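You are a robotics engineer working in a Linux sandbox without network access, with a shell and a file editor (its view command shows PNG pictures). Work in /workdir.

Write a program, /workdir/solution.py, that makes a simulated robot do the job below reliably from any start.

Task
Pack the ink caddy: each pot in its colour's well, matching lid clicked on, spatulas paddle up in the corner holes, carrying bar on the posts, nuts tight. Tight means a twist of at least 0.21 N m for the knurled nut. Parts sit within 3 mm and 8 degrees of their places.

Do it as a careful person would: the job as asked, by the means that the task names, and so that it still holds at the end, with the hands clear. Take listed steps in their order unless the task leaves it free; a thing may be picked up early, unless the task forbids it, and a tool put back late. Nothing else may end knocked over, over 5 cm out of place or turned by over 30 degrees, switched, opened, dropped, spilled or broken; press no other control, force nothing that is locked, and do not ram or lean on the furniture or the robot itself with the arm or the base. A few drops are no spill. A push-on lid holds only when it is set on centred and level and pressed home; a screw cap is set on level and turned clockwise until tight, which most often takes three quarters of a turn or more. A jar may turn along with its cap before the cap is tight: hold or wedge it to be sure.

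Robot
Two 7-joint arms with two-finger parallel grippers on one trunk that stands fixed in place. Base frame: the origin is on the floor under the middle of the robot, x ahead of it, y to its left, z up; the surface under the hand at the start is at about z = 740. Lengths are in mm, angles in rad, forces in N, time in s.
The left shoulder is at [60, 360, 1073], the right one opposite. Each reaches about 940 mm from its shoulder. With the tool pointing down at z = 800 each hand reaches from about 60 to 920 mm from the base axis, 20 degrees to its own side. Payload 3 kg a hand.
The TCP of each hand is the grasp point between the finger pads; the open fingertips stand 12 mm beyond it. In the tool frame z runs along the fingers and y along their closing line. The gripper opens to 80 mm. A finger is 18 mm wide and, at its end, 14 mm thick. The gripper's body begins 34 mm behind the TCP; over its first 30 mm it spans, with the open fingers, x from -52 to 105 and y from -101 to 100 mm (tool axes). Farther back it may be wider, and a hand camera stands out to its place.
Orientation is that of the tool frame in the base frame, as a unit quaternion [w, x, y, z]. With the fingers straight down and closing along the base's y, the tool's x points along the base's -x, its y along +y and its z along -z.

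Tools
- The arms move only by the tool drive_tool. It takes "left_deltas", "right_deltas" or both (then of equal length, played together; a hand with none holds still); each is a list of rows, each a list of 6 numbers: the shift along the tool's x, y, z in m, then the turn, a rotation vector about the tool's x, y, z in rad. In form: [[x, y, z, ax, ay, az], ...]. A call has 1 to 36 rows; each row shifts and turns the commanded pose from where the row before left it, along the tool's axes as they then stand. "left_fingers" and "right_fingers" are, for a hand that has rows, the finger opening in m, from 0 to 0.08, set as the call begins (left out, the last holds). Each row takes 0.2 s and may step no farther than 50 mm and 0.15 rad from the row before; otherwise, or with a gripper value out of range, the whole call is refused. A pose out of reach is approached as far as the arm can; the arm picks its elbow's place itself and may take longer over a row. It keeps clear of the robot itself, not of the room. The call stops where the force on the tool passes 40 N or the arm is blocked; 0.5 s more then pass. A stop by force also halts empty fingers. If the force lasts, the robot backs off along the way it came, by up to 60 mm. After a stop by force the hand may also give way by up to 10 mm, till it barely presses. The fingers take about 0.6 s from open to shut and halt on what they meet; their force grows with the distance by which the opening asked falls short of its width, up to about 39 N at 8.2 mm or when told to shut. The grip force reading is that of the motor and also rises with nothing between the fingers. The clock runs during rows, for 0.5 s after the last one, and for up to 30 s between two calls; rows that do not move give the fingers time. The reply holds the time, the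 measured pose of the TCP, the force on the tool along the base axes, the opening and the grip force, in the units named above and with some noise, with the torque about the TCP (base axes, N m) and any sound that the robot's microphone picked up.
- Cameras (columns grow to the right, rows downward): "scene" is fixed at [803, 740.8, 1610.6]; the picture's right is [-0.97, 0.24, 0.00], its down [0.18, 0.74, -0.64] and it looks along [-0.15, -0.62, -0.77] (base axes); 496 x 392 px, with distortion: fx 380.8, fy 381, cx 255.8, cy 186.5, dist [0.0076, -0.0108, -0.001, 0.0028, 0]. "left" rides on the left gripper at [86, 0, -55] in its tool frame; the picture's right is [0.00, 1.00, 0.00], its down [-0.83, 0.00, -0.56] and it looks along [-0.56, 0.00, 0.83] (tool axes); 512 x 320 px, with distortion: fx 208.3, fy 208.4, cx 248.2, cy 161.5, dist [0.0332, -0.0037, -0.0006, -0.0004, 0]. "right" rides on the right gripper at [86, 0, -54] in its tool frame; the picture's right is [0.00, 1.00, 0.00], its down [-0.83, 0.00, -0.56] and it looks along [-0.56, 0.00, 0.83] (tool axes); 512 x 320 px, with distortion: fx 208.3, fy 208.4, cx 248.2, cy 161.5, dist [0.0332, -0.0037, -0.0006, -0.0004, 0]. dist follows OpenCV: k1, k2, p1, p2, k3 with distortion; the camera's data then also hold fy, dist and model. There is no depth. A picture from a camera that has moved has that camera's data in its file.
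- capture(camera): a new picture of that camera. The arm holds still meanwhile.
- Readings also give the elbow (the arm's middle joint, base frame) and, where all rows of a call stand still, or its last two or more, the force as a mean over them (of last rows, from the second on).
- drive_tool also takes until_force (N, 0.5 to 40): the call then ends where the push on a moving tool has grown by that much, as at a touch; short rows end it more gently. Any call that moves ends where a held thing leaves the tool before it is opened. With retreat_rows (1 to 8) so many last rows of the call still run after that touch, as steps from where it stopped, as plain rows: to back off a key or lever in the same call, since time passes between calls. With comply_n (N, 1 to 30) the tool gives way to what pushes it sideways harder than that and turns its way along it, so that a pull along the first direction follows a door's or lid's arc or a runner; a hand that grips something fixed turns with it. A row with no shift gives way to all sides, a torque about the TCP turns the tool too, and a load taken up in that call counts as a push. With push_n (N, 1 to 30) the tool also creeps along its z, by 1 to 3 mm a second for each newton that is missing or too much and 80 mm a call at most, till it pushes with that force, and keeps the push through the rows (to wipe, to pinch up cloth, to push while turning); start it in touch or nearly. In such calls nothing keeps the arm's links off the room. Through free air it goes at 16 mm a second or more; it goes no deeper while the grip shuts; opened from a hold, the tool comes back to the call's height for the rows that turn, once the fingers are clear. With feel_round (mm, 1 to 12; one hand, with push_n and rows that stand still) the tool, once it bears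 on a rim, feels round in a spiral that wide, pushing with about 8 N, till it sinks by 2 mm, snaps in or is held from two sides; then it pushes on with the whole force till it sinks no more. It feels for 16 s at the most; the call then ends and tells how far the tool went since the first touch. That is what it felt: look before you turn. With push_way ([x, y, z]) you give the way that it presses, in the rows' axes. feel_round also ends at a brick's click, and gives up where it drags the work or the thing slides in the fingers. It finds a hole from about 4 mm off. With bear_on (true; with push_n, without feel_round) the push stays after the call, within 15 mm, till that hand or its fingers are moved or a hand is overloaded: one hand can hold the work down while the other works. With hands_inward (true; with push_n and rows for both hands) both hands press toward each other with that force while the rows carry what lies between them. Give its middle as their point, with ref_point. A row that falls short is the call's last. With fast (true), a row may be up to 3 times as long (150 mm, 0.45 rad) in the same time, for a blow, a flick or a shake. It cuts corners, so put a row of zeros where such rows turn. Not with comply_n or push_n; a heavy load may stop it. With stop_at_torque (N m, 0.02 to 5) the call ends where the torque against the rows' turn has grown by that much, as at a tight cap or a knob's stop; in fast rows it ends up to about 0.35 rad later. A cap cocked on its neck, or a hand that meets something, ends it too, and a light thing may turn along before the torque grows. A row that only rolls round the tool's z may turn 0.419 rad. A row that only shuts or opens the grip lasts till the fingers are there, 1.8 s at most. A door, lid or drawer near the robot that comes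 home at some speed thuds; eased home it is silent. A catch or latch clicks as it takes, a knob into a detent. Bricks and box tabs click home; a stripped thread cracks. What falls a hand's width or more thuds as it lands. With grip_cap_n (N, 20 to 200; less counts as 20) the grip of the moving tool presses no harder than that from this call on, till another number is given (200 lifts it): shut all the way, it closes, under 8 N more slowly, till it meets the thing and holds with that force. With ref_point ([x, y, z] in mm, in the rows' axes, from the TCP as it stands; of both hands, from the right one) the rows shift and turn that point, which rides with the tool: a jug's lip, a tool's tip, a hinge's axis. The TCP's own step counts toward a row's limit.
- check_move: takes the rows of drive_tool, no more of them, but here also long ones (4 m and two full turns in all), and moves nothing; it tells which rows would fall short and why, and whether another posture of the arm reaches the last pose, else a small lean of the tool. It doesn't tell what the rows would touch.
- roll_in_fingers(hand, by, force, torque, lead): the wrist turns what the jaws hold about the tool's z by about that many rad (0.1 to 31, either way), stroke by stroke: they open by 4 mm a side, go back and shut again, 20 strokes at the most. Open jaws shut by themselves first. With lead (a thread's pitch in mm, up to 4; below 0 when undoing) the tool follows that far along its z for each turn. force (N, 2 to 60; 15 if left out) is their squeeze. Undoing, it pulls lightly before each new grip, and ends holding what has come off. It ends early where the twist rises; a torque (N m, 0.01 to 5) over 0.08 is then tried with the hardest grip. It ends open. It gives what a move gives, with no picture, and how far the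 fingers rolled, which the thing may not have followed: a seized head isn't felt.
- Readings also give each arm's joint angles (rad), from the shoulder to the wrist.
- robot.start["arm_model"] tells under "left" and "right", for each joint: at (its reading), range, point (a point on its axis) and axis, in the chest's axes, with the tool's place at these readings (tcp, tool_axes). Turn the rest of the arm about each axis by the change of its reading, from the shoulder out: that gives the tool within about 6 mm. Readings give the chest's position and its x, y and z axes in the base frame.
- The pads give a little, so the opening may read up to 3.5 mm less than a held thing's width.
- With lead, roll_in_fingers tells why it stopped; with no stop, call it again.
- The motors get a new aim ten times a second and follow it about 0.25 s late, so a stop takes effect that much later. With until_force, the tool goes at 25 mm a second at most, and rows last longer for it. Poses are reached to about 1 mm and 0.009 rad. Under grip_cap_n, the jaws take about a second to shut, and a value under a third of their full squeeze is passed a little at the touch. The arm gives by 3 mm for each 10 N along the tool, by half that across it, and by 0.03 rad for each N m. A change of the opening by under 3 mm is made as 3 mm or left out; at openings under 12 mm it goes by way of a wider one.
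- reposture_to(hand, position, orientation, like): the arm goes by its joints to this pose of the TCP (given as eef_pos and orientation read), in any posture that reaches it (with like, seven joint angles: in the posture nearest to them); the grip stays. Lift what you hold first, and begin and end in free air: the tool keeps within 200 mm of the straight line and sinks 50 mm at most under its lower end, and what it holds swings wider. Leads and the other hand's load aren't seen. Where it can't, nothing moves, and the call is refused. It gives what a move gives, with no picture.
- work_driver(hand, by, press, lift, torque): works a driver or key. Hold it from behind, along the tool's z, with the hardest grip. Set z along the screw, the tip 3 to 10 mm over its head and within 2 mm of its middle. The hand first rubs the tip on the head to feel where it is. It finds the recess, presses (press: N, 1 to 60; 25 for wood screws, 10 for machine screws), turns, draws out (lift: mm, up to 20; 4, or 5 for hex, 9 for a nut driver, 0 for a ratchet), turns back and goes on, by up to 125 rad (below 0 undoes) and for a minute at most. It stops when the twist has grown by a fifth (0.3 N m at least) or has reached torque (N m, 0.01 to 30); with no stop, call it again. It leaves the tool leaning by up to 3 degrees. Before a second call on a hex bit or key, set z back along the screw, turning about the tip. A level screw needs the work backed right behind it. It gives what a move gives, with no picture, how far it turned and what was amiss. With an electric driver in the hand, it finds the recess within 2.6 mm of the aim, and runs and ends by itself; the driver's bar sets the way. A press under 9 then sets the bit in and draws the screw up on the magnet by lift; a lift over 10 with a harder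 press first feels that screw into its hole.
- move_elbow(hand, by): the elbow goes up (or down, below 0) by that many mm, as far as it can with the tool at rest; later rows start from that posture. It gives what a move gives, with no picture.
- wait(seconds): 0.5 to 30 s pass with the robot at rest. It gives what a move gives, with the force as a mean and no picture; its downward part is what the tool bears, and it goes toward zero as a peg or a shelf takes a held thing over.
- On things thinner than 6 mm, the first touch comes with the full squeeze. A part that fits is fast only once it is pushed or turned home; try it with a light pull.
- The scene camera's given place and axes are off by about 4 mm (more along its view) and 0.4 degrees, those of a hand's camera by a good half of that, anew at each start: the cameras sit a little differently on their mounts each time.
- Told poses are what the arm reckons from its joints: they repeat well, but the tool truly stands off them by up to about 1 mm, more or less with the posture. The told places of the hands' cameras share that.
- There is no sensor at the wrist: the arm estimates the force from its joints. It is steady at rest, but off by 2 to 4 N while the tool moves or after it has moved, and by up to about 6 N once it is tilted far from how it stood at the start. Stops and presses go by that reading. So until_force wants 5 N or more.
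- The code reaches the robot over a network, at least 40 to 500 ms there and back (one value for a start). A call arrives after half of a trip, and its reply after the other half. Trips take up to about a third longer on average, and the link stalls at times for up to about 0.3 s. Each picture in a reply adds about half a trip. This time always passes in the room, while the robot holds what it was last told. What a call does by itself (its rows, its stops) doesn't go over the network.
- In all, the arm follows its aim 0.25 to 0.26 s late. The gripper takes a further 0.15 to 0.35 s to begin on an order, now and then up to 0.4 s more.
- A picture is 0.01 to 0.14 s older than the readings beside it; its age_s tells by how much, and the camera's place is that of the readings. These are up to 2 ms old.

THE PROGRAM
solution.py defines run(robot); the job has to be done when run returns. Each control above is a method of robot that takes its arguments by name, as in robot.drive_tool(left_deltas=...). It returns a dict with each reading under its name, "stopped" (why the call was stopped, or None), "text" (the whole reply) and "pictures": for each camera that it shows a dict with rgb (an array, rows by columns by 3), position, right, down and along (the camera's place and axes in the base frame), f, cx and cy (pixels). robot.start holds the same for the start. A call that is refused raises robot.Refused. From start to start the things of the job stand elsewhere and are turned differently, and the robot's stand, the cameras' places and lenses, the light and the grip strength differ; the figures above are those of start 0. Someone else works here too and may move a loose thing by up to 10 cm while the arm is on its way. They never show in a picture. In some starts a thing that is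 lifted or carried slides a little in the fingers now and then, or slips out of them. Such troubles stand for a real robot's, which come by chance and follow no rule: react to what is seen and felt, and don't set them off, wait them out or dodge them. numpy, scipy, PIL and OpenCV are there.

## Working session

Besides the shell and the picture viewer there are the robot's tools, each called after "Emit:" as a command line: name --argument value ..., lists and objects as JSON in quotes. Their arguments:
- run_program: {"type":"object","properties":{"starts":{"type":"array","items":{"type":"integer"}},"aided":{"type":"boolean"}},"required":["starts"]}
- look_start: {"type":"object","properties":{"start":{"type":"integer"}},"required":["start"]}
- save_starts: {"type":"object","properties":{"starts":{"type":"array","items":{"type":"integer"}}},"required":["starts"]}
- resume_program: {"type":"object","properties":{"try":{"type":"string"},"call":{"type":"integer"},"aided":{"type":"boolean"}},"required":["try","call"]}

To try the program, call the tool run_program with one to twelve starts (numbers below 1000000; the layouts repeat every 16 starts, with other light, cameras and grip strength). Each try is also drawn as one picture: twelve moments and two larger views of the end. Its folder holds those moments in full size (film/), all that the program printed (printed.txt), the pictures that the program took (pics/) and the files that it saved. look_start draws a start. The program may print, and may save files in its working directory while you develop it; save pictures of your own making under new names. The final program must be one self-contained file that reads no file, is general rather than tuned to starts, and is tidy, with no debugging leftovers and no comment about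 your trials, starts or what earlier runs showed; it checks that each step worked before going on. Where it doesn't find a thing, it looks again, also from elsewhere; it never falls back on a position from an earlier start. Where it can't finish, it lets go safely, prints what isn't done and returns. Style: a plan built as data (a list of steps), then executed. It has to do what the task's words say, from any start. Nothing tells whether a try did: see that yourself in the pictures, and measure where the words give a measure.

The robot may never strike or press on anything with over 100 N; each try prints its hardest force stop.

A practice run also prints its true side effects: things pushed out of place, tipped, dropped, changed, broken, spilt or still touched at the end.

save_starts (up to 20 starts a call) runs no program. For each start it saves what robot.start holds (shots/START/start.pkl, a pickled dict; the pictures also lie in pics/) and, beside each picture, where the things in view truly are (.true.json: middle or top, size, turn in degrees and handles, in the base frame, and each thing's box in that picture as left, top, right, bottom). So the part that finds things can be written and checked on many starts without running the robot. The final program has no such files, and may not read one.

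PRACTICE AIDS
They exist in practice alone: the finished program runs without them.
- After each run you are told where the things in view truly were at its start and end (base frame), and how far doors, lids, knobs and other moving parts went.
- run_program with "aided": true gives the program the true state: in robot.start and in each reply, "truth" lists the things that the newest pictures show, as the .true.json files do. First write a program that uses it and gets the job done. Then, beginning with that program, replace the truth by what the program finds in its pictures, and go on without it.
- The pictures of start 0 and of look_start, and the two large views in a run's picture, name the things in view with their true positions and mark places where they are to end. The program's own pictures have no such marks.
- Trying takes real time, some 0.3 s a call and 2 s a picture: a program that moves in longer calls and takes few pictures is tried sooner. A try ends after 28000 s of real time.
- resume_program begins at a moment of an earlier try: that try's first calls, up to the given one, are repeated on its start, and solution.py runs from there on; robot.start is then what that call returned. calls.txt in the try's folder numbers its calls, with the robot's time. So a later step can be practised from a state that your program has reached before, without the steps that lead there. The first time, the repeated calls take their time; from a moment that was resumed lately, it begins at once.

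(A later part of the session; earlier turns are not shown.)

View /workdir/view/a.png

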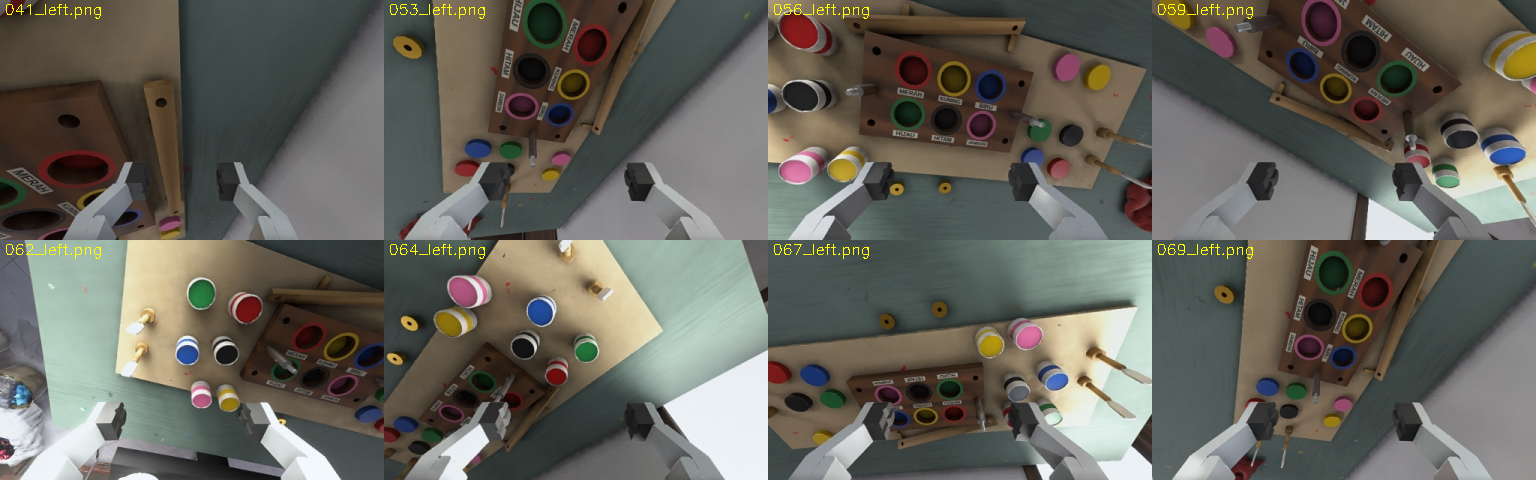

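```bash
cd /workdir; ls; ls src dev; wc -l src/*.py; cat src/a_core.py
```

```text
dev
pics
runs
shots
solution.py
src
start0
view
dev:
ba.py
base0.py
build.sh
cam.py
f.sh
he.pkl
hook.py
lab.py
mont.py
mounts.pkl
pics.py
sect.py
shots.py
stats.py
t_b.py
t_bar.py
t_cad.py
t_cad2.py
t_cal.py
t_cmd.py
t_cmd2.py
t_coarse.py
t_dbg.py
t_det.py
t_det2.py
t_dims.py
t_dims2.py
t_och.py
t_plan.py
t_sp.py
t_sp2.py
t_sp3.py
t_stock.py
tags.py
tr.sh
views.pkl
x_survey.py

src:
a_core.py
b_arm.py
c_sight.py
d_job.py
  419 src/a_core.py
  147 src/b_arm.py
  262 src/c_sight.py
  523 src/d_job.py
 1351 total
"""Pack the ink caddy: pots, lids, spatulas, carrying bar and nuts.

Lengths are in mm and angles in rad. A pose is a 4 x 4 matrix in the base frame. Every thing
has an edge model that is fitted to the hand cameras' pictures, before it is gripped, while it
is held over its place and after it is let go.
"""
from collections import namedtuple
from itertools import product

import cv2
import numpy as np
from scipy.ndimage import maximum_filter
from scipy.optimize import least_squares, linear_sum_assignment
from scipy.spatial.transform import Rotation

DEG = np.pi / 180
UP = np.array([0.0, 0.0, 1.0])
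inverse = np.linalg.inv
norm = np.linalg.norm


class Trouble(Exception):
    """A step did not work out."""


# ---------------------------------------------------------------- poses

def pose(at=(0, 0, 0), turn=(0, 0, 0)):
    result = np.eye(4)
    result[:3, :3] = Rotation.from_rotvec(turn).as_matrix()
    result[:3, 3] = at
    return result


def upright(x, y, z, yaw=0.0):
    return pose((x, y, z), (0, 0, yaw))


def raised(frame, height):
    return pose((0, 0, height)) @ frame


def apply(frame, points):
    return np.asarray(points) @ frame[:3, :3].T + frame[:3, 3]


def turn_of(frame):
    return Rotation.from_matrix(frame[:3, :3]).as_rotvec()


def yaw_of(frame):
    return np.arctan2(frame[1, 0] - frame[0, 1], frame[0, 0] + frame[1, 1])


def tilt_of(frame):
    return np.arccos(np.clip(frame[2, 2], -1, 1))


def apart(one, other):
    return norm(one[:2, 3] - other[:2, 3])


def wrap(angle, period=2 * np.pi):
    return (angle + period / 2) % period - period / 2


def unit(vectors):
    return vectors / (norm(vectors, axis=-1, keepdims=True) + 1e-9)


# ---------------------------------------------------------------- shapes

Solid = namedtuple("Solid", "centre half round")


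class Shape:
    """Upright boxes and cylinders with the edges that a camera sees on them."""

    def __init__(self):
        self.solids = []
        self.edges = np.zeros((0, 4, 3))  # point, tangent and the normals of its two faces

    def add_edges(self, *parts):
        self.edges = np.vstack([self.edges, np.stack(np.broadcast_arrays(*parts), axis=1)])
        return self

    def ring(self, radius, z, at=(0, 0), face=1, wall=False):
        angles = np.linspace(0, 2 * np.pi, int(16 + radius), endpoint=False)
        out = np.column_stack([np.cos(angles), np.sin(angles), 0 * angles])
        return self.add_edges(radius * out + (*at, z), np.cross(UP, out), face * UP, wall * out)

    def cylinder(self, radius, low, high, at=(0, 0), rims=(-1, 1)):
        half = np.array([radius, radius, (high - low) / 2])
        self.solids.append(Solid(np.array([*at, (low + high) / 2]), half, True))
        for face in rims:
            self.ring(radius, high if face > 0 else low, at, face, wall=True)
        return self

    def prism(self, profile, half_x, spacing=8):
        """A convex profile, anticlockwise in y and z, drawn out along x."""
        across = np.array([1.0, 0, 0])
        corners = np.insert(np.array(profile, float), 0, 0, axis=1)
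        sides = np.roll(corners, -1, axis=0) - corners
        normals = unit(np.cross(sides, across))

        def line(start, way, *faces):
            count = max(2, int(norm(way) / spacing))
            self.add_edges(start + (np.arange(count)[:, None] + 0.5) / count * way, unit(way), *faces)

        for corner, side, normal, before in zip(corners, sides, normals, np.roll(normals, 1, axis=0)):
            line(corner - half_x * across, 2 * half_x * across, normal, before)
            for face in (across, -across):
                line(corner + half_x * face, side, normal, face)
        return self

    def block(self, half_x, half_y, low, high, at=(0, 0)):
        half = np.array([half_x, half_y, (high - low) / 2])
        self.solids.append(Solid(np.array([*at, (low + high) / 2]), half, False))
        return self

    def box(self, half_x, half_y, height):
        profile = [(-half_y, 0), (half_y, 0), (half_y, height), (-half_y, height)]
        return self.block(half_x, half_y, 0, height).prism(profile, half_x)

    def outline(self, eye):
        """Points and tangents of the edges seen from the eye, all in the shape's frame."""
        sight = unit(eye - self.edges[:, 0])
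        facing = np.einsum("ijk,ik->ij", self.edges[:, 2:], sight).max(axis=1) > 0.05
        points, tangents = [self.edges[facing, 0]], [self.edges[facing, 1]]
        for centre, half, is_round in self.solids:
            way = (eye - centre)[:2]
            if is_round and norm(way) > 1.5 * half[0]:
                heights = np.linspace(-0.8, 0.8, 2 + int(half[2] / 2.5))[:, None] * half[2] * UP
                for side in (-1, 1):
                    angle = np.arctan2(way[1], way[0]) + side * np.arccos(half[0] / norm(way))
                    points.append(centre + heights + half * (np.cos(angle), np.sin(angle), 0))
                    tangents.append(np.tile(UP, (len(heights), 1)))
        points, tangents = np.vstack(points), np.vstack(tangents)
        seen = ~self.hides(points, eye, -0.5)
        return points[seen], tangents[seen]

    def hides(self, points, eye, grown):
        """Whether the lines from the points to the eye pass through the shape."""
        hidden = np.zeros(len(points), bool)
        way = eye - points + 1e-7
        for centre, half, is_round in self.solids:
            start, size = points - centre, half + grown
            ends = np.sort([(-size - start) / way, (size - start) / way], axis=0)
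            first, last = ends[0].max(axis=1).clip(0), ends[1].min(axis=1).clip(None, 1)
            hit = first < last
            if is_round:
                nearest = -(start * way)[:, :2].sum(axis=1) / (way[:, :2] ** 2).sum(axis=1)
                nearest = np.clip(nearest, first, last)[:, None]
                hit &= norm((start + nearest * way)[:, :2], axis=1) < size[0]
            hidden |= hit
        return hidden

    def distance(self, points):
        """Distance of points from the shape, below zero inside it."""
        result = np.full(points.shape[:-1], np.inf)
        for centre, half, is_round in self.solids:
            out = np.abs(points - centre) - half
            if is_round:
                out[..., 0] = norm((points - centre)[..., :2], axis=-1) - half[0]
                out = out[..., ::2]
            result = np.minimum(result, norm(out.clip(0), axis=-1) + out.max(axis=-1).clip(None, 0))
        return result

    def top(self):
        """The edges that face upward."""
        return self.edges[self.edges[:, 2:, 2].max(axis=1) > 0.5]


TABLE_Z = 740.0
BOARD_HALF, BOARD_HEIGHT = (165.0, 450.0), 12.0
BOARD_Z = TABLE_Z + BOARD_HEIGHT
DECK, FLOOR, SHOULDER, STUD_TIP = 24.0, 6.0, 92.0, 114.0  # heights in the caddy
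WELLS = [(x, y) for x in (-36.0, 44.0) for y in (-74.0, 0.0, 74.0)]
HOLES = [(x, y) for x in (-62.0, 62.0) for y in (-136.0, 136.0)]
POSTS = [(0.0, 136.0), (0.0, -136.0)]


def caddy_shape():
    shape = Shape().box(88, 155, DECK)
    for well in WELLS:
        shape.ring(31.5, DECK, well).ring(25, DECK, well)
    for hole in HOLES:
        shape.ring(6.8, DECK, hole)
    for post in POSTS:
        shape.cylinder(8, DECK, SHOULDER, post, rims=(1,))
        shape.cylinder(4, SHOULDER, STUD_TIP, post, rims=())
    return shape


def spatula_shape():
    profile = [(4.5, 70), (9, 82), (9, 112), (6, 116), (-6, 116), (-9, 112), (-9, 82), (-4.5, 70)]
    handle = Shape().cylinder(6, 1, 68, rims=(-1,))
    return handle.block(2, 4.5, 68, 116).block(2, 9, 82, 112).prism(profile, 2, spacing=2)


CADDY = caddy_shape()
BOARD = Shape().box(*BOARD_HALF, BOARD_HEIGHT)
POT = (Shape().cylinder(24, 1, 49.4, rims=(-1,)).ring(23.5, 50, wall=True).ring(22, 50)
       .ring(24.2, 20.3, face=0, wall=True).ring(24.2, 35.3, face=0, wall=True))
LID = Shape().cylinder(27, 0.4, 12.6)
NUT = Shape().cylinder(14.8, 5, 16).cylinder(9, 0, 5, rims=(-1,)).ring(4.1, 16).ring(4.1, 0, face=-1)
REST = Shape().box(15, 6, 8)
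STAND = Shape().cylinder(12.5, 0, 18)
SPATULA = spatula_shape()
STOOD_SPATULA = spatula_shape().cylinder(12.5, 0, 18)
BAR = Shape().box(12, 152, 11).ring(5, 11, POSTS[0]).ring(5, 11, POSTS[1])


# ---------------------------------------------------------------- pictures

def edge_field(colours):
    """The directions of a picture's edges, as vectors of the doubled angle."""
    tone = cv2.GaussianBlur(np.log(colours + 30), (0, 0), 0.7)
    down, right = np.gradient(tone, axis=(0, 1))
    doubled = np.dstack([(right ** 2 - down ** 2).sum(axis=2), (-2 * down * right).sum(axis=2)])
    return doubled / ((down ** 2 + right ** 2).sum(axis=2, keepdims=True) + 0.002)


class View:
    """A picture with its camera; mount corrects the camera's told pose."""

    def __init__(self, picture, mount=np.eye(4)):
        self.told = pose(picture["position"])
        axes = np.column_stack([picture["right"], picture["down"], picture["along"]])
        self.told[:3, :3] = Rotation.from_matrix(axes).as_matrix()
        self.focal = np.array([picture["f"], picture.get("fy", picture["f"])])
        self.centre = np.array([picture["cx"], picture["cy"]])
        self.dist = picture.get("dist", [0] * 5)
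        self.rgb = np.asarray(picture["rgb"], np.float32)
        self.free = np.zeros(self.rgb.shape[:2], np.float32)
        self.free[4:-4, 4:-4] = 1
        self.field = edge_field(self.rgb)
        self.set_mount(mount)

    def set_mount(self, mount):
        self.camera = self.told @ mount
        self.eye = self.camera[:3, 3]

    def pixels(self, points):
        local = (points - self.eye) @ self.camera[:3, :3]
        depth = np.maximum(local[..., 2], 1e-3)
        x, y = (local[..., 0] / depth).clip(-5, 5), (local[..., 1] / depth).clip(-5, 5)
        k1, k2, p1, p2, k3 = self.dist
        r2 = np.minimum(x * x + y * y, 3)
        gain = 1 + r2 * (k1 + r2 * (k2 + r2 * k3))
        bent = [x * gain + 2 * p1 * x * y + p2 * (r2 + 2 * x * x),
                y * gain + 2 * p2 * x * y + p1 * (r2 + 2 * y * y)]
        return np.stack(bent, axis=-1) * self.focal + self.centre

    def cover(self, points, margin):
        """Marks the part of the picture that these points enclose as hidden."""
        hull = cv2.convexHull(np.round(self.pixels(points)).astype(np.int32))
        cv2.fillConvexPoly(self.free, hull, 0)
        cv2.polylines(self.free, [hull], True, 0, 2 * margin)

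    @staticmethod
    def sample(image, pixels, method=cv2.INTER_LINEAR):
        grid = pixels.reshape(len(pixels), -1, 2).astype(np.float32)
        return cv2.remap(image, grid, None, method).reshape(pixels.shape[:-1] + image.shape[2:])

    def shows(self, points, others=()):
        """Which of the points are in the picture and not hidden by the other things."""
        if not len(points):
            return np.zeros(0, bool)
        seen = self.sample(self.free, self.pixels(points)) > 0.99
        for other in others:
            back = inverse(other.pose)
            seen &= ~other.shape.hides(apply(back, points), apply(back, self.eye), other.halo)
        return seen

    def outline(self, shape, frame, others=()):
        points, tangents = shape.outline(apply(inverse(frame), self.eye))
        points, tangents = apply(frame, points), tangents @ frame[:3, :3].T
        seen = self.shows(points, others)
        return points[seen], tangents[seen]

    def find_edges(self, points, tangents, reach):
        """For model points: the picture's normal, how far along it an edge lies, how clear it is."""
        pixels = self.pixels(points)
        along = unit(self.pixels(points + 0.3 * tangents) - pixels)
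        normal = along[:, ::-1] * (1, -1)
        steps = np.arange(-reach - 1, reach + 1.01, 0.5)
        grid = (pixels[:, None, None] + steps[:, None, None] * normal[:, None, None]
                + np.array([-1.2, 0, 1.2])[:, None] * along[:, None, None])
        patch = self.sample(self.rgb, grid, cv2.INTER_CUBIC)
        profile = patch.mean(axis=2)
        slope = norm(profile[:, 2:] - profile[:, :-2], axis=2)
        askew = norm(patch[:, 2:-2, 2] - patch[:, 2:-2, 0], axis=2) / 2.4
        before, here, after, steps = slope[:, :-2], slope[:, 1:-1], slope[:, 2:], steps[2:-2]
        contrast = (here - 1.5 * askew).clip(0) / (profile[:, 2:-2].mean(axis=2) + 40)
        clear = contrast / (contrast + 0.04) * ((here >= before) & (here > after))
        best = np.arange(len(points)), (clear * np.exp(-0.5 * (steps / reach) ** 2)).argmax(axis=1)
        bend = np.minimum(before[best] - 2 * here[best] + after[best], -1e-6)
        offset = steps[best[1]] + 0.25 * np.clip((before[best] - after[best]) / bend, -1, 1)
        return normal, offset, clear[best]


Fit = namedtuple("Fit", "pose support count")


def fit(shape, guess, views, leeway, others=(), axes=None, reaches=(4, 3, 2, 1.5, 1.5)):
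    """Moves a shape from a guess until its edges lie on the pictures' edges.

    leeway says how far it may be expected to shift along and turn about the axes.
    """
    axes = pose(guess[:3, 3]) if axes is None else axes
    leeway, change = np.array(leeway, float), np.zeros(6)
    frame, agreement = guess, np.zeros(0)
    for reach in reaches:
        rows, offsets, weights = [], [], []
        for view in views:
            points, tangents = view.outline(shape, frame, others)
            if len(points) < 6:
                continue
            normal, offset, clear = view.find_edges(points, tangents, reach)
            moved = view.pixels(points[:, None] + 0.1 * axes[:3, :3].T) - view.pixels(points)[:, None]
            slope = np.einsum("ijk,ik->ij", moved, normal) / 0.1
            rows.append(np.hstack([slope, np.cross(apply(inverse(axes), points), slope)]) * leeway)
            offsets.append(offset)
            weights.append(clear)
        if not rows:
            return Fit(guess, 0.0, 0)
        rows, offsets, weights = np.vstack(rows), np.hstack(offsets), np.hstack(weights)
        step = np.zeros(6)
        for width in (0.7, 0.5, 0.35, 0.3):
            trust = weights / (1 + ((offsets - rows @ step) / (width * reach)) ** 2) ** 2
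            step = np.linalg.solve(rows.T * trust @ rows + np.eye(6), rows.T * trust @ offsets - change)
        change += step
        frame = axes @ pose(*np.split(change * leeway, 2)) @ inverse(axes) @ guess
        agreement = weights * np.exp(-0.5 * ((offsets - rows @ step) / 0.7) ** 2)
    return Fit(frame, agreement.sum() / (len(agreement) + 4), len(agreement))


def lattice(*spans):
    """All shifts along x, y and z, each given as (how far, in what steps)."""
    ticks = [np.arange(-far, far + 0.01, step) for far, step in spans]
    return np.stack(np.meshgrid(*ticks), axis=-1).reshape(-1, 3)


def search(shape, guesses, shifts, views, others=(), count=2):
    """The shifted guesses that agree best with the pictures' edges."""
    ranked = []
    for guess in guesses:
        total, seen = np.zeros(len(shifts)), 4
        for view in views:
            points, tangents = view.outline(shape, guess, others)
            if len(points):
                right, down = unit(view.pixels(points + 0.3 * tangents) - view.pixels(points)).T
                doubled = np.column_stack([down ** 2 - right ** 2, 2 * down * right])
                field = view.sample(view.field, view.pixels(points + shifts[:, None]))
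                total, seen = total + (field * doubled).sum(axis=(1, 2)), seen + len(points)
        ranked.append((total.max() / seen, pose(shifts[total.argmax()]) @ guess))
    return [frame for _, frame in sorted(ranked, key=lambda entry: -entry[0])[:count]]


class Chart:
    """Pictures laid onto level planes, to search an area for outlines."""

    def __init__(self, views, middle, half, cell=1.5):
        self.views, self.cell = views, cell
        ticks = [np.arange(m - h, m + h, cell) for m, h in zip(middle, half)]
        self.grid = np.stack(np.meshgrid(*ticks, indexing="ij"), axis=-1)
        self.fields = {}

    def layers(self, z):
        """For each picture its colours on the plane and how much they count."""
        points = np.dstack([self.grid, np.full(self.grid.shape[:2], z)])
        for view in self.views:
            pixels = view.pixels(points)
            free = cv2.erode(view.sample(view.free, pixels), np.ones((3, 3))) > 0.99
            sharp = (view.eye[2] - z) / norm(points - view.eye, axis=2) ** 3 * view.focal.prod()
            yield view.sample(view.rgb, pixels), (free * sharp.clip(0, 1)).astype(np.float32)

    def field(self, z):
        if z not in self.fields:
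            total, weight = 0, 0.02
            for colours, counts in self.layers(z):
                total = total + counts[..., None] * edge_field(colours)
                weight = weight + counts[..., None]
            self.fields[z] = (total / weight).astype(np.float32)
        return self.fields[z]

    def peaks(self, score, count, spacing):
        tops = np.argwhere(score == maximum_filter(score, 2 * int(spacing / self.cell) + 1))
        return [tuple(top) for top in tops[np.argsort(-score[tuple(tops.T)])[:count]]]

    def ochre_spots(self, z, radius, count):
        """Places at this height that look more ochre than their surroundings."""
        total, weight = 0, 0.02
        for colours, counts in self.layers(z):
            tone = np.log(colours + 10)
            total = total + counts * (tone[..., :2].mean(axis=2) - tone[..., 2]).clip(0.2, 1.0)
            weight = weight + counts
        fine, wide = (cv2.GaussianBlur(total / weight, (0, 0), size * radius / self.cell)
                      for size in (0.4, 1.2))
        return [self.grid[top] for top in self.peaks(fine - wide, count, 15) if (fine - wide)[top] > 0.05]

    def match(self, edges, z, count=1, yaws=(0.0,), spacing=12):
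        """The poses, with their feet at z, at which these edges fit best, and how well."""
        half = int(norm(edges[:, 0, :2], axis=1).max() / self.cell) + 2
        scores = np.zeros((len(yaws),) + self.grid.shape[:2], np.float32)
        for score, yaw in zip(scores, yaws):
            for height in np.unique(edges[:, 0, 2]):
                level = edges[edges[:, 0, 2] == height]
                cells = np.round(apply(upright(0, 0, 0, yaw), level[:, 0])[:, :2] / self.cell)
                angle = 2 * (np.arctan2(level[:, 1, 1], level[:, 1, 0]) + yaw)
                for channel, wave in enumerate((np.cos, np.sin)):
                    kernel = np.zeros((2 * half + 1, 2 * half + 1), np.float32)
                    np.add.at(kernel, tuple(cells.astype(int).T + half), wave(angle) / len(edges))
                    score += cv2.filter2D(self.field(z + height)[..., channel], -1, kernel,
                                          borderType=cv2.BORDER_CONSTANT)
        best, which = scores.max(axis=0), scores.argmax(axis=0)
        return [(upright(*self.grid[top], z, yaws[which[top]]), best[top])
                for top in self.peaks(best, count, spacing)]
```

```bash
cd /workdir; cat src/b_arm.py
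```

```text
# ---------------------------------------------------------------- arms

FINGERS_DOWN = np.diag([-1.0, 1.0, -1.0, 1.0])
WRIST_REACH = 712.0
TRAVEL_Z = BOARD_Z + 160


def tool_pose(at, yaw, lean=0.0, roll=0.0):
    """The tool pointing down; a lean above zero tips its camera's side up."""
    return upright(*at, yaw) @ pose(turn=(roll, 0, 0)) @ pose(turn=(0, lean, 0)) @ FINGERS_DOWN


def heading(tool):
    return yaw_of(tool @ FINGERS_DOWN)


def slab(x_from, x_to, y_from, y_to, z):
    ticks = [np.linspace(a, b, 2 + int(abs(b - a) / 7)) for a, b in ((x_from, x_to), (y_from, y_to))]
    return np.stack(np.meshgrid(*ticks, z), axis=-1).reshape(-1, 3)


def finger_points(opening):
    """Points on the finger at the tool's +y."""
    levels = ((12, 9, 14), (-9, 9, 15), (-20, 10, 21), (-30, 11, 27))
    return np.vstack([slab(-x, x, opening / 2, opening / 2 + y, z) for z, x, y in levels])


HAND_BODY = np.vstack([slab(-12, 12, -90, 90, -34), slab(-17, 17, -101, 101, -50),
                       slab(-52, -20, -27, 27, -46), slab(72, 108, -24, 24, -50),
                       slab(20, 108, -24, 24, -70), slab(-24, 24, -101, 101, -80),
                       slab(-55, 55, -55, 55, -100)])


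def hand_points(opening):
    finger = finger_points(opening)
    return np.vstack([finger, finger * (1, -1, 1), HAND_BODY])


class Arm:
    """One arm with its gripper and camera."""

    def __init__(self, robot, side):
        self.robot, self.side = robot, side
        self.outward = 1 if side == "left" else -1
        start = robot.start
        self.shoulder = np.add(start["chest position"], start["arm_model"][side]["point"][0])
        self.mount, self.clicked = np.eye(4), False
        self.read(start)
        self.lens = inverse(self.tool) @ View(start["pictures"][side]).told
        self.resting = tool_pose((400, 560 * self.outward, 1050), 30 * DEG * self.outward)

    def read(self, reply):
        w, x, y, z = reply[f"{self.side}_orientation"]
        self.tool = pose(reply[f"{self.side}_eef_pos"], Rotation.from_quat([x, y, z, w]).as_rotvec())
        self.opening = reply[f"{self.side}_opening"]
        self.clicked |= "snap" in reply["text"] or "click" in reply["text"]
        return reply

    def look(self):
        view = View(self.robot.capture(camera=self.side)["pictures"][self.side], self.mount)
        self.tool = view.told @ inverse(self.lens)
        for way in (1, -1):
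            finger = finger_points(self.opening) * (1, way, 1)
            view.cover(apply(self.tool, finger), 3)
            view.cover(apply(self.tool, np.vstack([finger[-8:], finger[-8:] + (10, 0, -15)])), 6)
        return view

    def bearing(self, at):
        return np.arctan2(at[1] - self.shoulder[1], at[0] - self.shoulder[0])

    def twist(self, tool):
        """The wrist's roll from the middle of its range."""
        return wrap(heading(tool) - self.bearing(tool[:3, 3]) + 45 * DEG * self.outward)

    def spare_reach(self, tool):
        """By how much the arm could reach farther, below zero where it can't take this pose."""
        axis = tool[:3, 2]
        flange = tool[:3, 3] - 207 * axis - self.shoulder
        wrist = flange - 88 * unit(flange - (flange @ axis) * axis)
        return min(WRIST_REACH - norm(wrist), 3 * (150 - abs(self.twist(tool)) / DEG))

    def between(self, start, end, fractions):
        """Poses on the straight way, with the wrist rolling the way round that it can."""
        turn = (self.twist(end) + self.bearing(end[:3, 3])
                - self.twist(start) - self.bearing(start[:3, 3]))
        change = wrap(heading(end) - heading(start))
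        change += 2 * np.pi * np.round((turn - change) / (2 * np.pi))
        leans = [turn_of(upright(0, 0, 0, -heading(tool)) @ tool @ FINGERS_DOWN) for tool in (start, end)]
        return [upright(*(start[:3, 3] * (1 - f) + end[:3, 3] * f), heading(start) + change * f)
                @ pose(turn=leans[0] * (1 - f) + leans[1] * f) @ FINGERS_DOWN for f in fractions]

    def drive(self, *goals, step=48.0, opening=None, **options):
        """Moves straight through the goals, halting at each; returns the last reply."""
        path = [self.tool]
        for goal in goals:
            halfway = self.between(path[-1], goal, [0.5])[0]
            turn = 2 * norm(turn_of(inverse(path[-1]) @ halfway))
            count = int(max(norm(goal[:3, 3] - path[-1][:3, 3]) / step, turn / 0.135)) + 1
            strides = np.cumsum([0.5] + [1] * (count - 1) + [0.5] if count > 1 else [1])
            path += self.between(path[-1], goal, strides / count) + [goal]
        moves = [inverse(a) @ b for a, b in zip(path, path[1:-1])]
        rows = [np.round([*m[:3, 3] / 1000, *turn_of(m)], 7).tolist() for m in moves] or [[0.0] * 6]
        if opening is not None:
            options[f"{self.side}_fingers"] = float(min(opening, 80)) / 1000
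        for first in range(0, len(rows), 36):
            options[f"{self.side}_deltas"] = rows[first:first + 36]
            reply = self.read(self.robot.drive_tool(**options))
            if reply["stopped"]:
                break
        return reply

    def move(self, *goals, within=2.5, **options):
        """Moves through the goals and makes sure that the tool ends at the last one."""
        for _ in range(3):
            reply = self.drive(*goals, **options)
            if reply["stopped"]:
                raise Trouble(f"the {self.side} arm was stopped: {reply['stopped']}")
            error = inverse(self.tool) @ goals[-1]
            if norm(error[:3, 3]) < within and norm(turn_of(error)) < 0.012 * within:
                return
            goals, options = goals[-1:], {}
        if norm(error[:3, 3]) > within + 2 or norm(turn_of(error)) > 0.05:
            raise Trouble(f"the {self.side} arm does not reach its pose")

    def travel(self, goal, height=TRAVEL_Z, **options):
        """Goes up to the height, across and down to the goal."""
        corners = [raised(end, height - end[2, 3]) for end in (self.tool, goal) if end[2, 3] < height - 1]
        self.move(*corners, goal, **options)

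    def lower(self, depth, force=7.0, step=4.5):
        """Goes straight down; returns whether it touched something on the way."""
        return bool(self.drive(raised(self.tool, -depth), step=step, until_force=force)["stopped"])

    def park(self):
        if apart(self.tool, self.resting) > 20:
            self.travel(self.resting, within=10)

    def viewpoint(self, target, twist, distance):
        """A pose within reach from which the camera has the target in the middle of its view."""
        target = np.array(target, float)
        outward = (target - self.shoulder) * (1, 1, 0)
        way = unit(distance * UP - unit(outward) * max(0, norm(outward) - 720))
        yaw = self.bearing(target) + twist - 45 * DEG * self.outward
        tilt = unit(np.cross(UP, way)) * np.arccos(min(way[2], 1))
        return pose(target + way * distance / way[2], tilt) @ tool_pose((0, 0, 0), yaw, 6 * DEG)
```

```bash
cd /workdir; cat src/c_sight.py
```

```text
# ---------------------------------------------------------------- the things and where they are

# hold: the point to grip, with x leading away from the camera; widths: across that point, for
# jaws along the thing's y and along its x; sure: the support from which a fit counts.
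Kind = namedtuple("Kind", "name shape hold widths round sure")
POTS = Kind("pot", POT, (0, 0, 41), (48, 48), True, 0.36)
LIDS = Kind("lid", LID, (0, 0, 14.5), (54, 54), True, 0.42)
SPATULAS = Kind("spatula", SPATULA, (0, 0, 96), (18, 4), False, 0.28)
BARS = Kind("carrying bar", BAR, (-62, 0, 12), (24, 24), False, 0.45)
NUTS = Kind("nut", NUT, (0, 0, 15.3), (29, 29), True, 0.38)
COLOURS = {"red": (155, 45, 42), "yellow": (170, 135, 22), "blue": (50, 72, 130),
           "green": (42, 100, 54), "black": (38, 36, 35), "pink": (165, 85, 115)}
PAINT = {POTS: [Shape().ring(14, 49), Shape().ring(24, 28, face=0, wall=True)],
         LIDS: [Shape().ring(16, 13)]}
WELL_PAINT = [Shape().ring(28.2, DECK)]


class Thing:
    """Something on the table. Its pose is None as long as it has to be looked for."""

    halo = 1.0

    def __init__(self, shape, frame=None, kind=None, colour=None):
        self.shape, self.pose, self.kind, self.colour = shape, frame, kind, colour
        self.packed, self.last_seen = False, None

    def __str__(self):
        return " ".join(filter(None, (self.colour, self.kind.name)))

    def lose(self):
        self.last_seen, self.pose, self.packed = self.pose[:3, 3], None, False

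    def distance(self, points):
        return self.shape.distance(apply(inverse(self.pose), points))


def middle_of(shape, frame):
    points = apply(frame, shape.edges[:, 0])
    return (points.max(axis=0) + points.min(axis=0)) / 2


def lowest(shape, frame):
    return apply(frame, shape.edges[:, 0])[:, 2].min()


def settled(shape, frame, at, floor):
    """The shape, turned as in the frame, with its middle over a place and its foot on a floor."""
    return pose((*(at - middle_of(shape, frame)[:2]), floor - lowest(shape, frame))) @ frame


def untwisted(frame):
    """A round thing's pose without a turn about its own axis, and upright if it nearly is."""
    if tilt_of(frame) < 0.08:
        return pose(frame[:3, 3])
    return upright(*frame[:3, 3], np.arctan2(frame[1, 2], frame[0, 2])) @ pose(turn=(0, tilt_of(frame), 0))


def nearest_views(views, at, count=4):
    ends = np.array([at, at + 20 * UP])
    return sorted((view for view in views if view.shows(ends).all()),
                  key=lambda view: norm(view.eye - at))[:count]


def tint(rgb):
    """The hue as a vector that is short for grey, and that gloss changes little."""
    chroma = rgb - np.mean(rgb)
    return chroma / (norm(chroma) + 0.1 * np.mean(rgb) + 4)


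def colour_misfit(names, views, frame, paint):
    """How unlike each named colour the painted rings of a thing look."""
    misfits = []
    for ring in paint:
        points = apply(frame, ring.edges[:, 0])
        normals = ring.edges[:, 2:].sum(axis=1) @ frame[:3, :3].T
        samples = []
        for view in nearest_views(views, points.mean(axis=0), 5):
            seen = view.shows(points) & ((normals * unit(view.eye - points)).sum(axis=1) > 0.3)
            if seen.sum() > 2:
                samples.append(np.median(view.sample(view.rgb, view.pixels(points[seen])), axis=0))
        if samples:
            shade = tint(np.median(samples, axis=0))
            misfits.append([norm(shade - tint(np.array(COLOURS[name]))) for name in names])
    return np.mean(misfits, axis=0) if misfits else np.ones(len(names))


def find_caddy(view, middle, half, yaws):
    guess = Chart([view], middle, half, 3).match(CADDY.top(), BOARD_Z, yaws=yaws)[0][0]
    return fit(CADDY, guess, [view], (6, 6, 4, 0.01, 0.01, 0.04), reaches=(6, 4, 3, 2, 1.5, 1.5))


def calibrate(views, caddy):
    """How a hand's camera sits on its mount, and the caddy's pose, from views of the caddy."""
    sights = []
    for view in views:
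        found = find_caddy(view, caddy[:2, 3], (200, 200), [yaw_of(caddy)])
        if found.support > 0.4 and apart(found.pose, caddy) < 20:
            points = view.outline(CADDY, found.pose)[0]
            sights.append((view, apply(inverse(found.pose), points), view.pixels(points)))
    if len(sights) < 3:
        raise Trouble("the caddy is not seen from enough sides")

    def poses(x):
        return pose(3 * x[:3], 0.005 * x[3:6]), caddy @ upright(*(x[6:] * (30, 30, 0.3, 0.05)))

    def misses(x):
        mount, frame = poses(x)
        parts = [x]
        for view, points, pixels in sights:
            view.set_mount(mount)
            miss = view.pixels(apply(frame, points)) - pixels
            parts.append(8 * miss.ravel() / np.sqrt(len(points)))
        return np.hstack(parts)

    solution = least_squares(misses, np.zeros(10))
    if solution.cost > 40:
        raise Trouble("the views of the caddy disagree")
    return poses(solution.x)


class Bench:
    """What is known of the table: the board, the caddy, the fixtures and the loose things."""

    def __init__(self):
        self.board, self.caddy, self.fixtures = Thing(BOARD), Thing(CADDY), []
        self.things = [Thing(kind.shape, None, kind, colour) for kind in (POTS, LIDS) for colour in COLOURS]
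        self.things += [Thing(kind.shape, None, kind) for kind in [BARS] + 2 * [NUTS] + 4 * [SPATULAS]]

    def all_of(self, kind):
        return [thing for thing in self.things if thing.kind is kind]

    def missing(self):
        return [thing for thing in self.things if thing.pose is None]

    def around(self, at, radius, but=None):
        """The caddy, fixtures and things that come within about the radius of a place."""
        return [thing for thing in [self.caddy] + self.fixtures + self.things
                if thing is not but and thing.pose is not None
                and thing.distance(np.array([[at[0], at[1], thing.pose[2, 3]]]))[0] < radius]

    def floor_gap(self, points):
        return np.minimum(self.board.distance(points), points[..., 2] - TABLE_Z)

    def floors(self, at):
        """The heights on which something at this place can stand."""
        outside = (np.abs(apply(inverse(self.board.pose), (*at[:2], 0))[:2]) - BOARD_HALF).max()
        return [z for z, possible in ((BOARD_Z, outside < 8), (TABLE_Z, outside > -8)) if possible]

    def clearance(self, points, but=None):
        """For each set of points, the room to the nearest thing; the floor may come closer."""
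        flat = points.reshape(-1, 3)
        middle, span = (flat.max(axis=0) + flat.min(axis=0)) / 2, norm(np.ptp(flat, axis=0)[:2]) / 2
        room = self.floor_gap(points).min(axis=-1) + 7
        for thing in self.around(middle, span + 20, but):
            room = np.minimum(room, thing.distance(points).min(axis=-1))
        return room

    def move_caddy(self, frame):
        for thing in self.things:
            if thing.packed:
                thing.pose = frame @ inverse(self.caddy.pose) @ thing.pose
        self.caddy.pose = frame

    def measure_caddy(self, view):
        """Updates the caddy from one picture; returns whether it is seen near where it was."""
        others = self.around(self.caddy.pose[:3, 3], 260, self.caddy)
        for shifts in (lattice((0, 1), (0, 1), (0, 1)), lattice((15, 2.5), (15, 2.5), (0, 1))):
            guess = upright(*self.caddy.pose[:2, 3], BOARD_Z, yaw_of(self.caddy.pose))
            guess = search(CADDY, [guess], shifts, [view], others)[0]
            found = fit(CADDY, guess, [view], (2, 2, 0.5, 0.001, 0.001, 0.01), others)
            if found.support > 0.4 and found.count > 40:
                self.move_caddy(found.pose)
                return True
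        return False

    def measure(self, thing, guesses, views, span=5.0):
        """The best fit of a thing that rests near one of the guesses."""
        kind, at = thing.kind, middle_of(thing.shape, guesses[0])
        views = nearest_views(views, at)
        others = self.around(at, 90, thing)
        fits = []
        for guess in search(kind.shape, guesses, lattice((span, 1.25), (span, 1.25), (0, 1)), views, others,
                            count=1 + len(guesses) // 12):
            sway = 0.04 if kind in (SPATULAS, BARS) else 0.15 if tilt_of(guess) > 0.1 else 0.01
            leeway = (2, 2, 0.4, sway, sway, {SPATULAS: 0.3, BARS: 0.03}.get(kind, sway))
            foot = guess[:3, 3] if tilt_of(guess) < 0.1 else middle_of(kind.shape, guess)
            fits.append(fit(kind.shape, guess, views, leeway, others, pose(foot)))
        best = max(fits, key=lambda found: found.support)
        return best._replace(pose=untwisted(best.pose)) if kind.round else best

    def candidates(self, kind, chart):
        """Groups of poses, each for one place that may hold a thing of this kind."""
        if kind in (POTS, LIDS, BARS):
            yaws = np.arange(0, 180, 2) * DEG if kind is BARS else [0.0]
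            for z in (BOARD_Z, TABLE_Z) + (BOARD_Z + 8,) * (kind is BARS):
                for frame, score in chart.match(kind.shape.top(), z, 14, yaws):
                    if score > 0.45 and (kind is BARS or z in self.floors(frame[:2, 3])):
                        yield [frame]
            return
        for at in chart.ochre_spots(BOARD_Z + 8, 14, 30):
            if kind is SPATULAS:
                yield [upright(*at, BOARD_Z, yaw * DEG) for yaw in range(0, 180, 30)]
            else:
                turns = [upright(0, 0, 0, yaw * DEG) @ pose(turn=(0, tilt * DEG, 0))
                         for tilt in (0, 25, 45, 90, 180) for yaw in range(0, 360 if tilt % 180 else 1, 30)]
                yield [settled(NUT, turn, at, z) for z in self.floors(at) for turn in turns]

    def is_vacant(self, shape, frame):
        at = middle_of(shape, frame)
        return all(thing in self.fixtures or thing.distance(at[None])[0] > 6
                   and thing.distance(np.array([[*at[:2], thing.pose[2, 3] + 6]]))[0] > 6
                   for thing in self.around(at, 30))

    def spot(self, kind, chart):
        """Gives the missing things of a kind the poses that the chart shows for them."""
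        missing = [thing for thing in self.all_of(kind) if thing.pose is None]
        fits = [self.measure(missing[0], group, chart.views, 7.5)
                for group in self.candidates(kind, chart) if self.is_vacant(kind.shape, group[0])]
        frames = []
        for found in sorted(fits, key=lambda found: -found.support):
            if found.support > kind.sure and all(apart(found.pose, frame) > 22 for frame in frames):
                frames.append(found.pose)
        frames = frames[:len(missing)]
        costs = np.zeros((len(frames), len(missing)))
        if kind in PAINT:
            for row, frame in zip(costs, frames):
                row += colour_misfit([thing.colour for thing in missing], chart.views, frame, PAINT[kind])
        for row, column in zip(*linear_sum_assignment(costs)):
            if costs[row, column] < 0.6:
                missing[column].pose = frames[row]
                self.note_fixtures(missing[column])

    def note_fixtures(self, thing):
        """Adds the stand that a spatula is found in, or the rests under the bar."""
        frame = upright(*thing.pose[:2, 3], BOARD_Z, yaw_of(thing.pose))
        if thing.kind is SPATULAS and tilt_of(thing.pose) < 0.2:
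            self.fixtures.append(Thing(STAND, frame))
        if thing.kind is BARS and abs(thing.pose[2, 3] - BOARD_Z - 8) < 3:
            self.fixtures += [Thing(REST, frame @ pose((0, y, 0))) for y in (-96, 96)]

    def check(self, views, at, radius, but=None):
        """Measures the loose things that these pictures show near a place, or marks them lost."""
        for thing in self.around(at, radius, but):
            if thing.kind and not thing.packed:
                middle = middle_of(thing.shape, thing.pose)
                others = self.around(middle, 90, thing)
                clear = [view for view in views if norm(view.eye - middle) < 380
                         and view.shows(apply(thing.pose, thing.shape.top()[:, 0]), others).mean() > 0.7]
                if clear:
                    found = self.measure(thing, [thing.pose], clear)
                    if found.support > 0.8 * thing.kind.sure:
                        thing.pose = found.pose
                    elif found.count:
                        thing.lose()

    def take_stock(self, views, middle, half):
        chart = Chart(views, middle[:2], half)
        for kind in (POTS, LIDS, BARS, SPATULAS, NUTS):
            if any(thing.kind is kind for thing in self.missing()):
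                self.spot(kind, chart)
```

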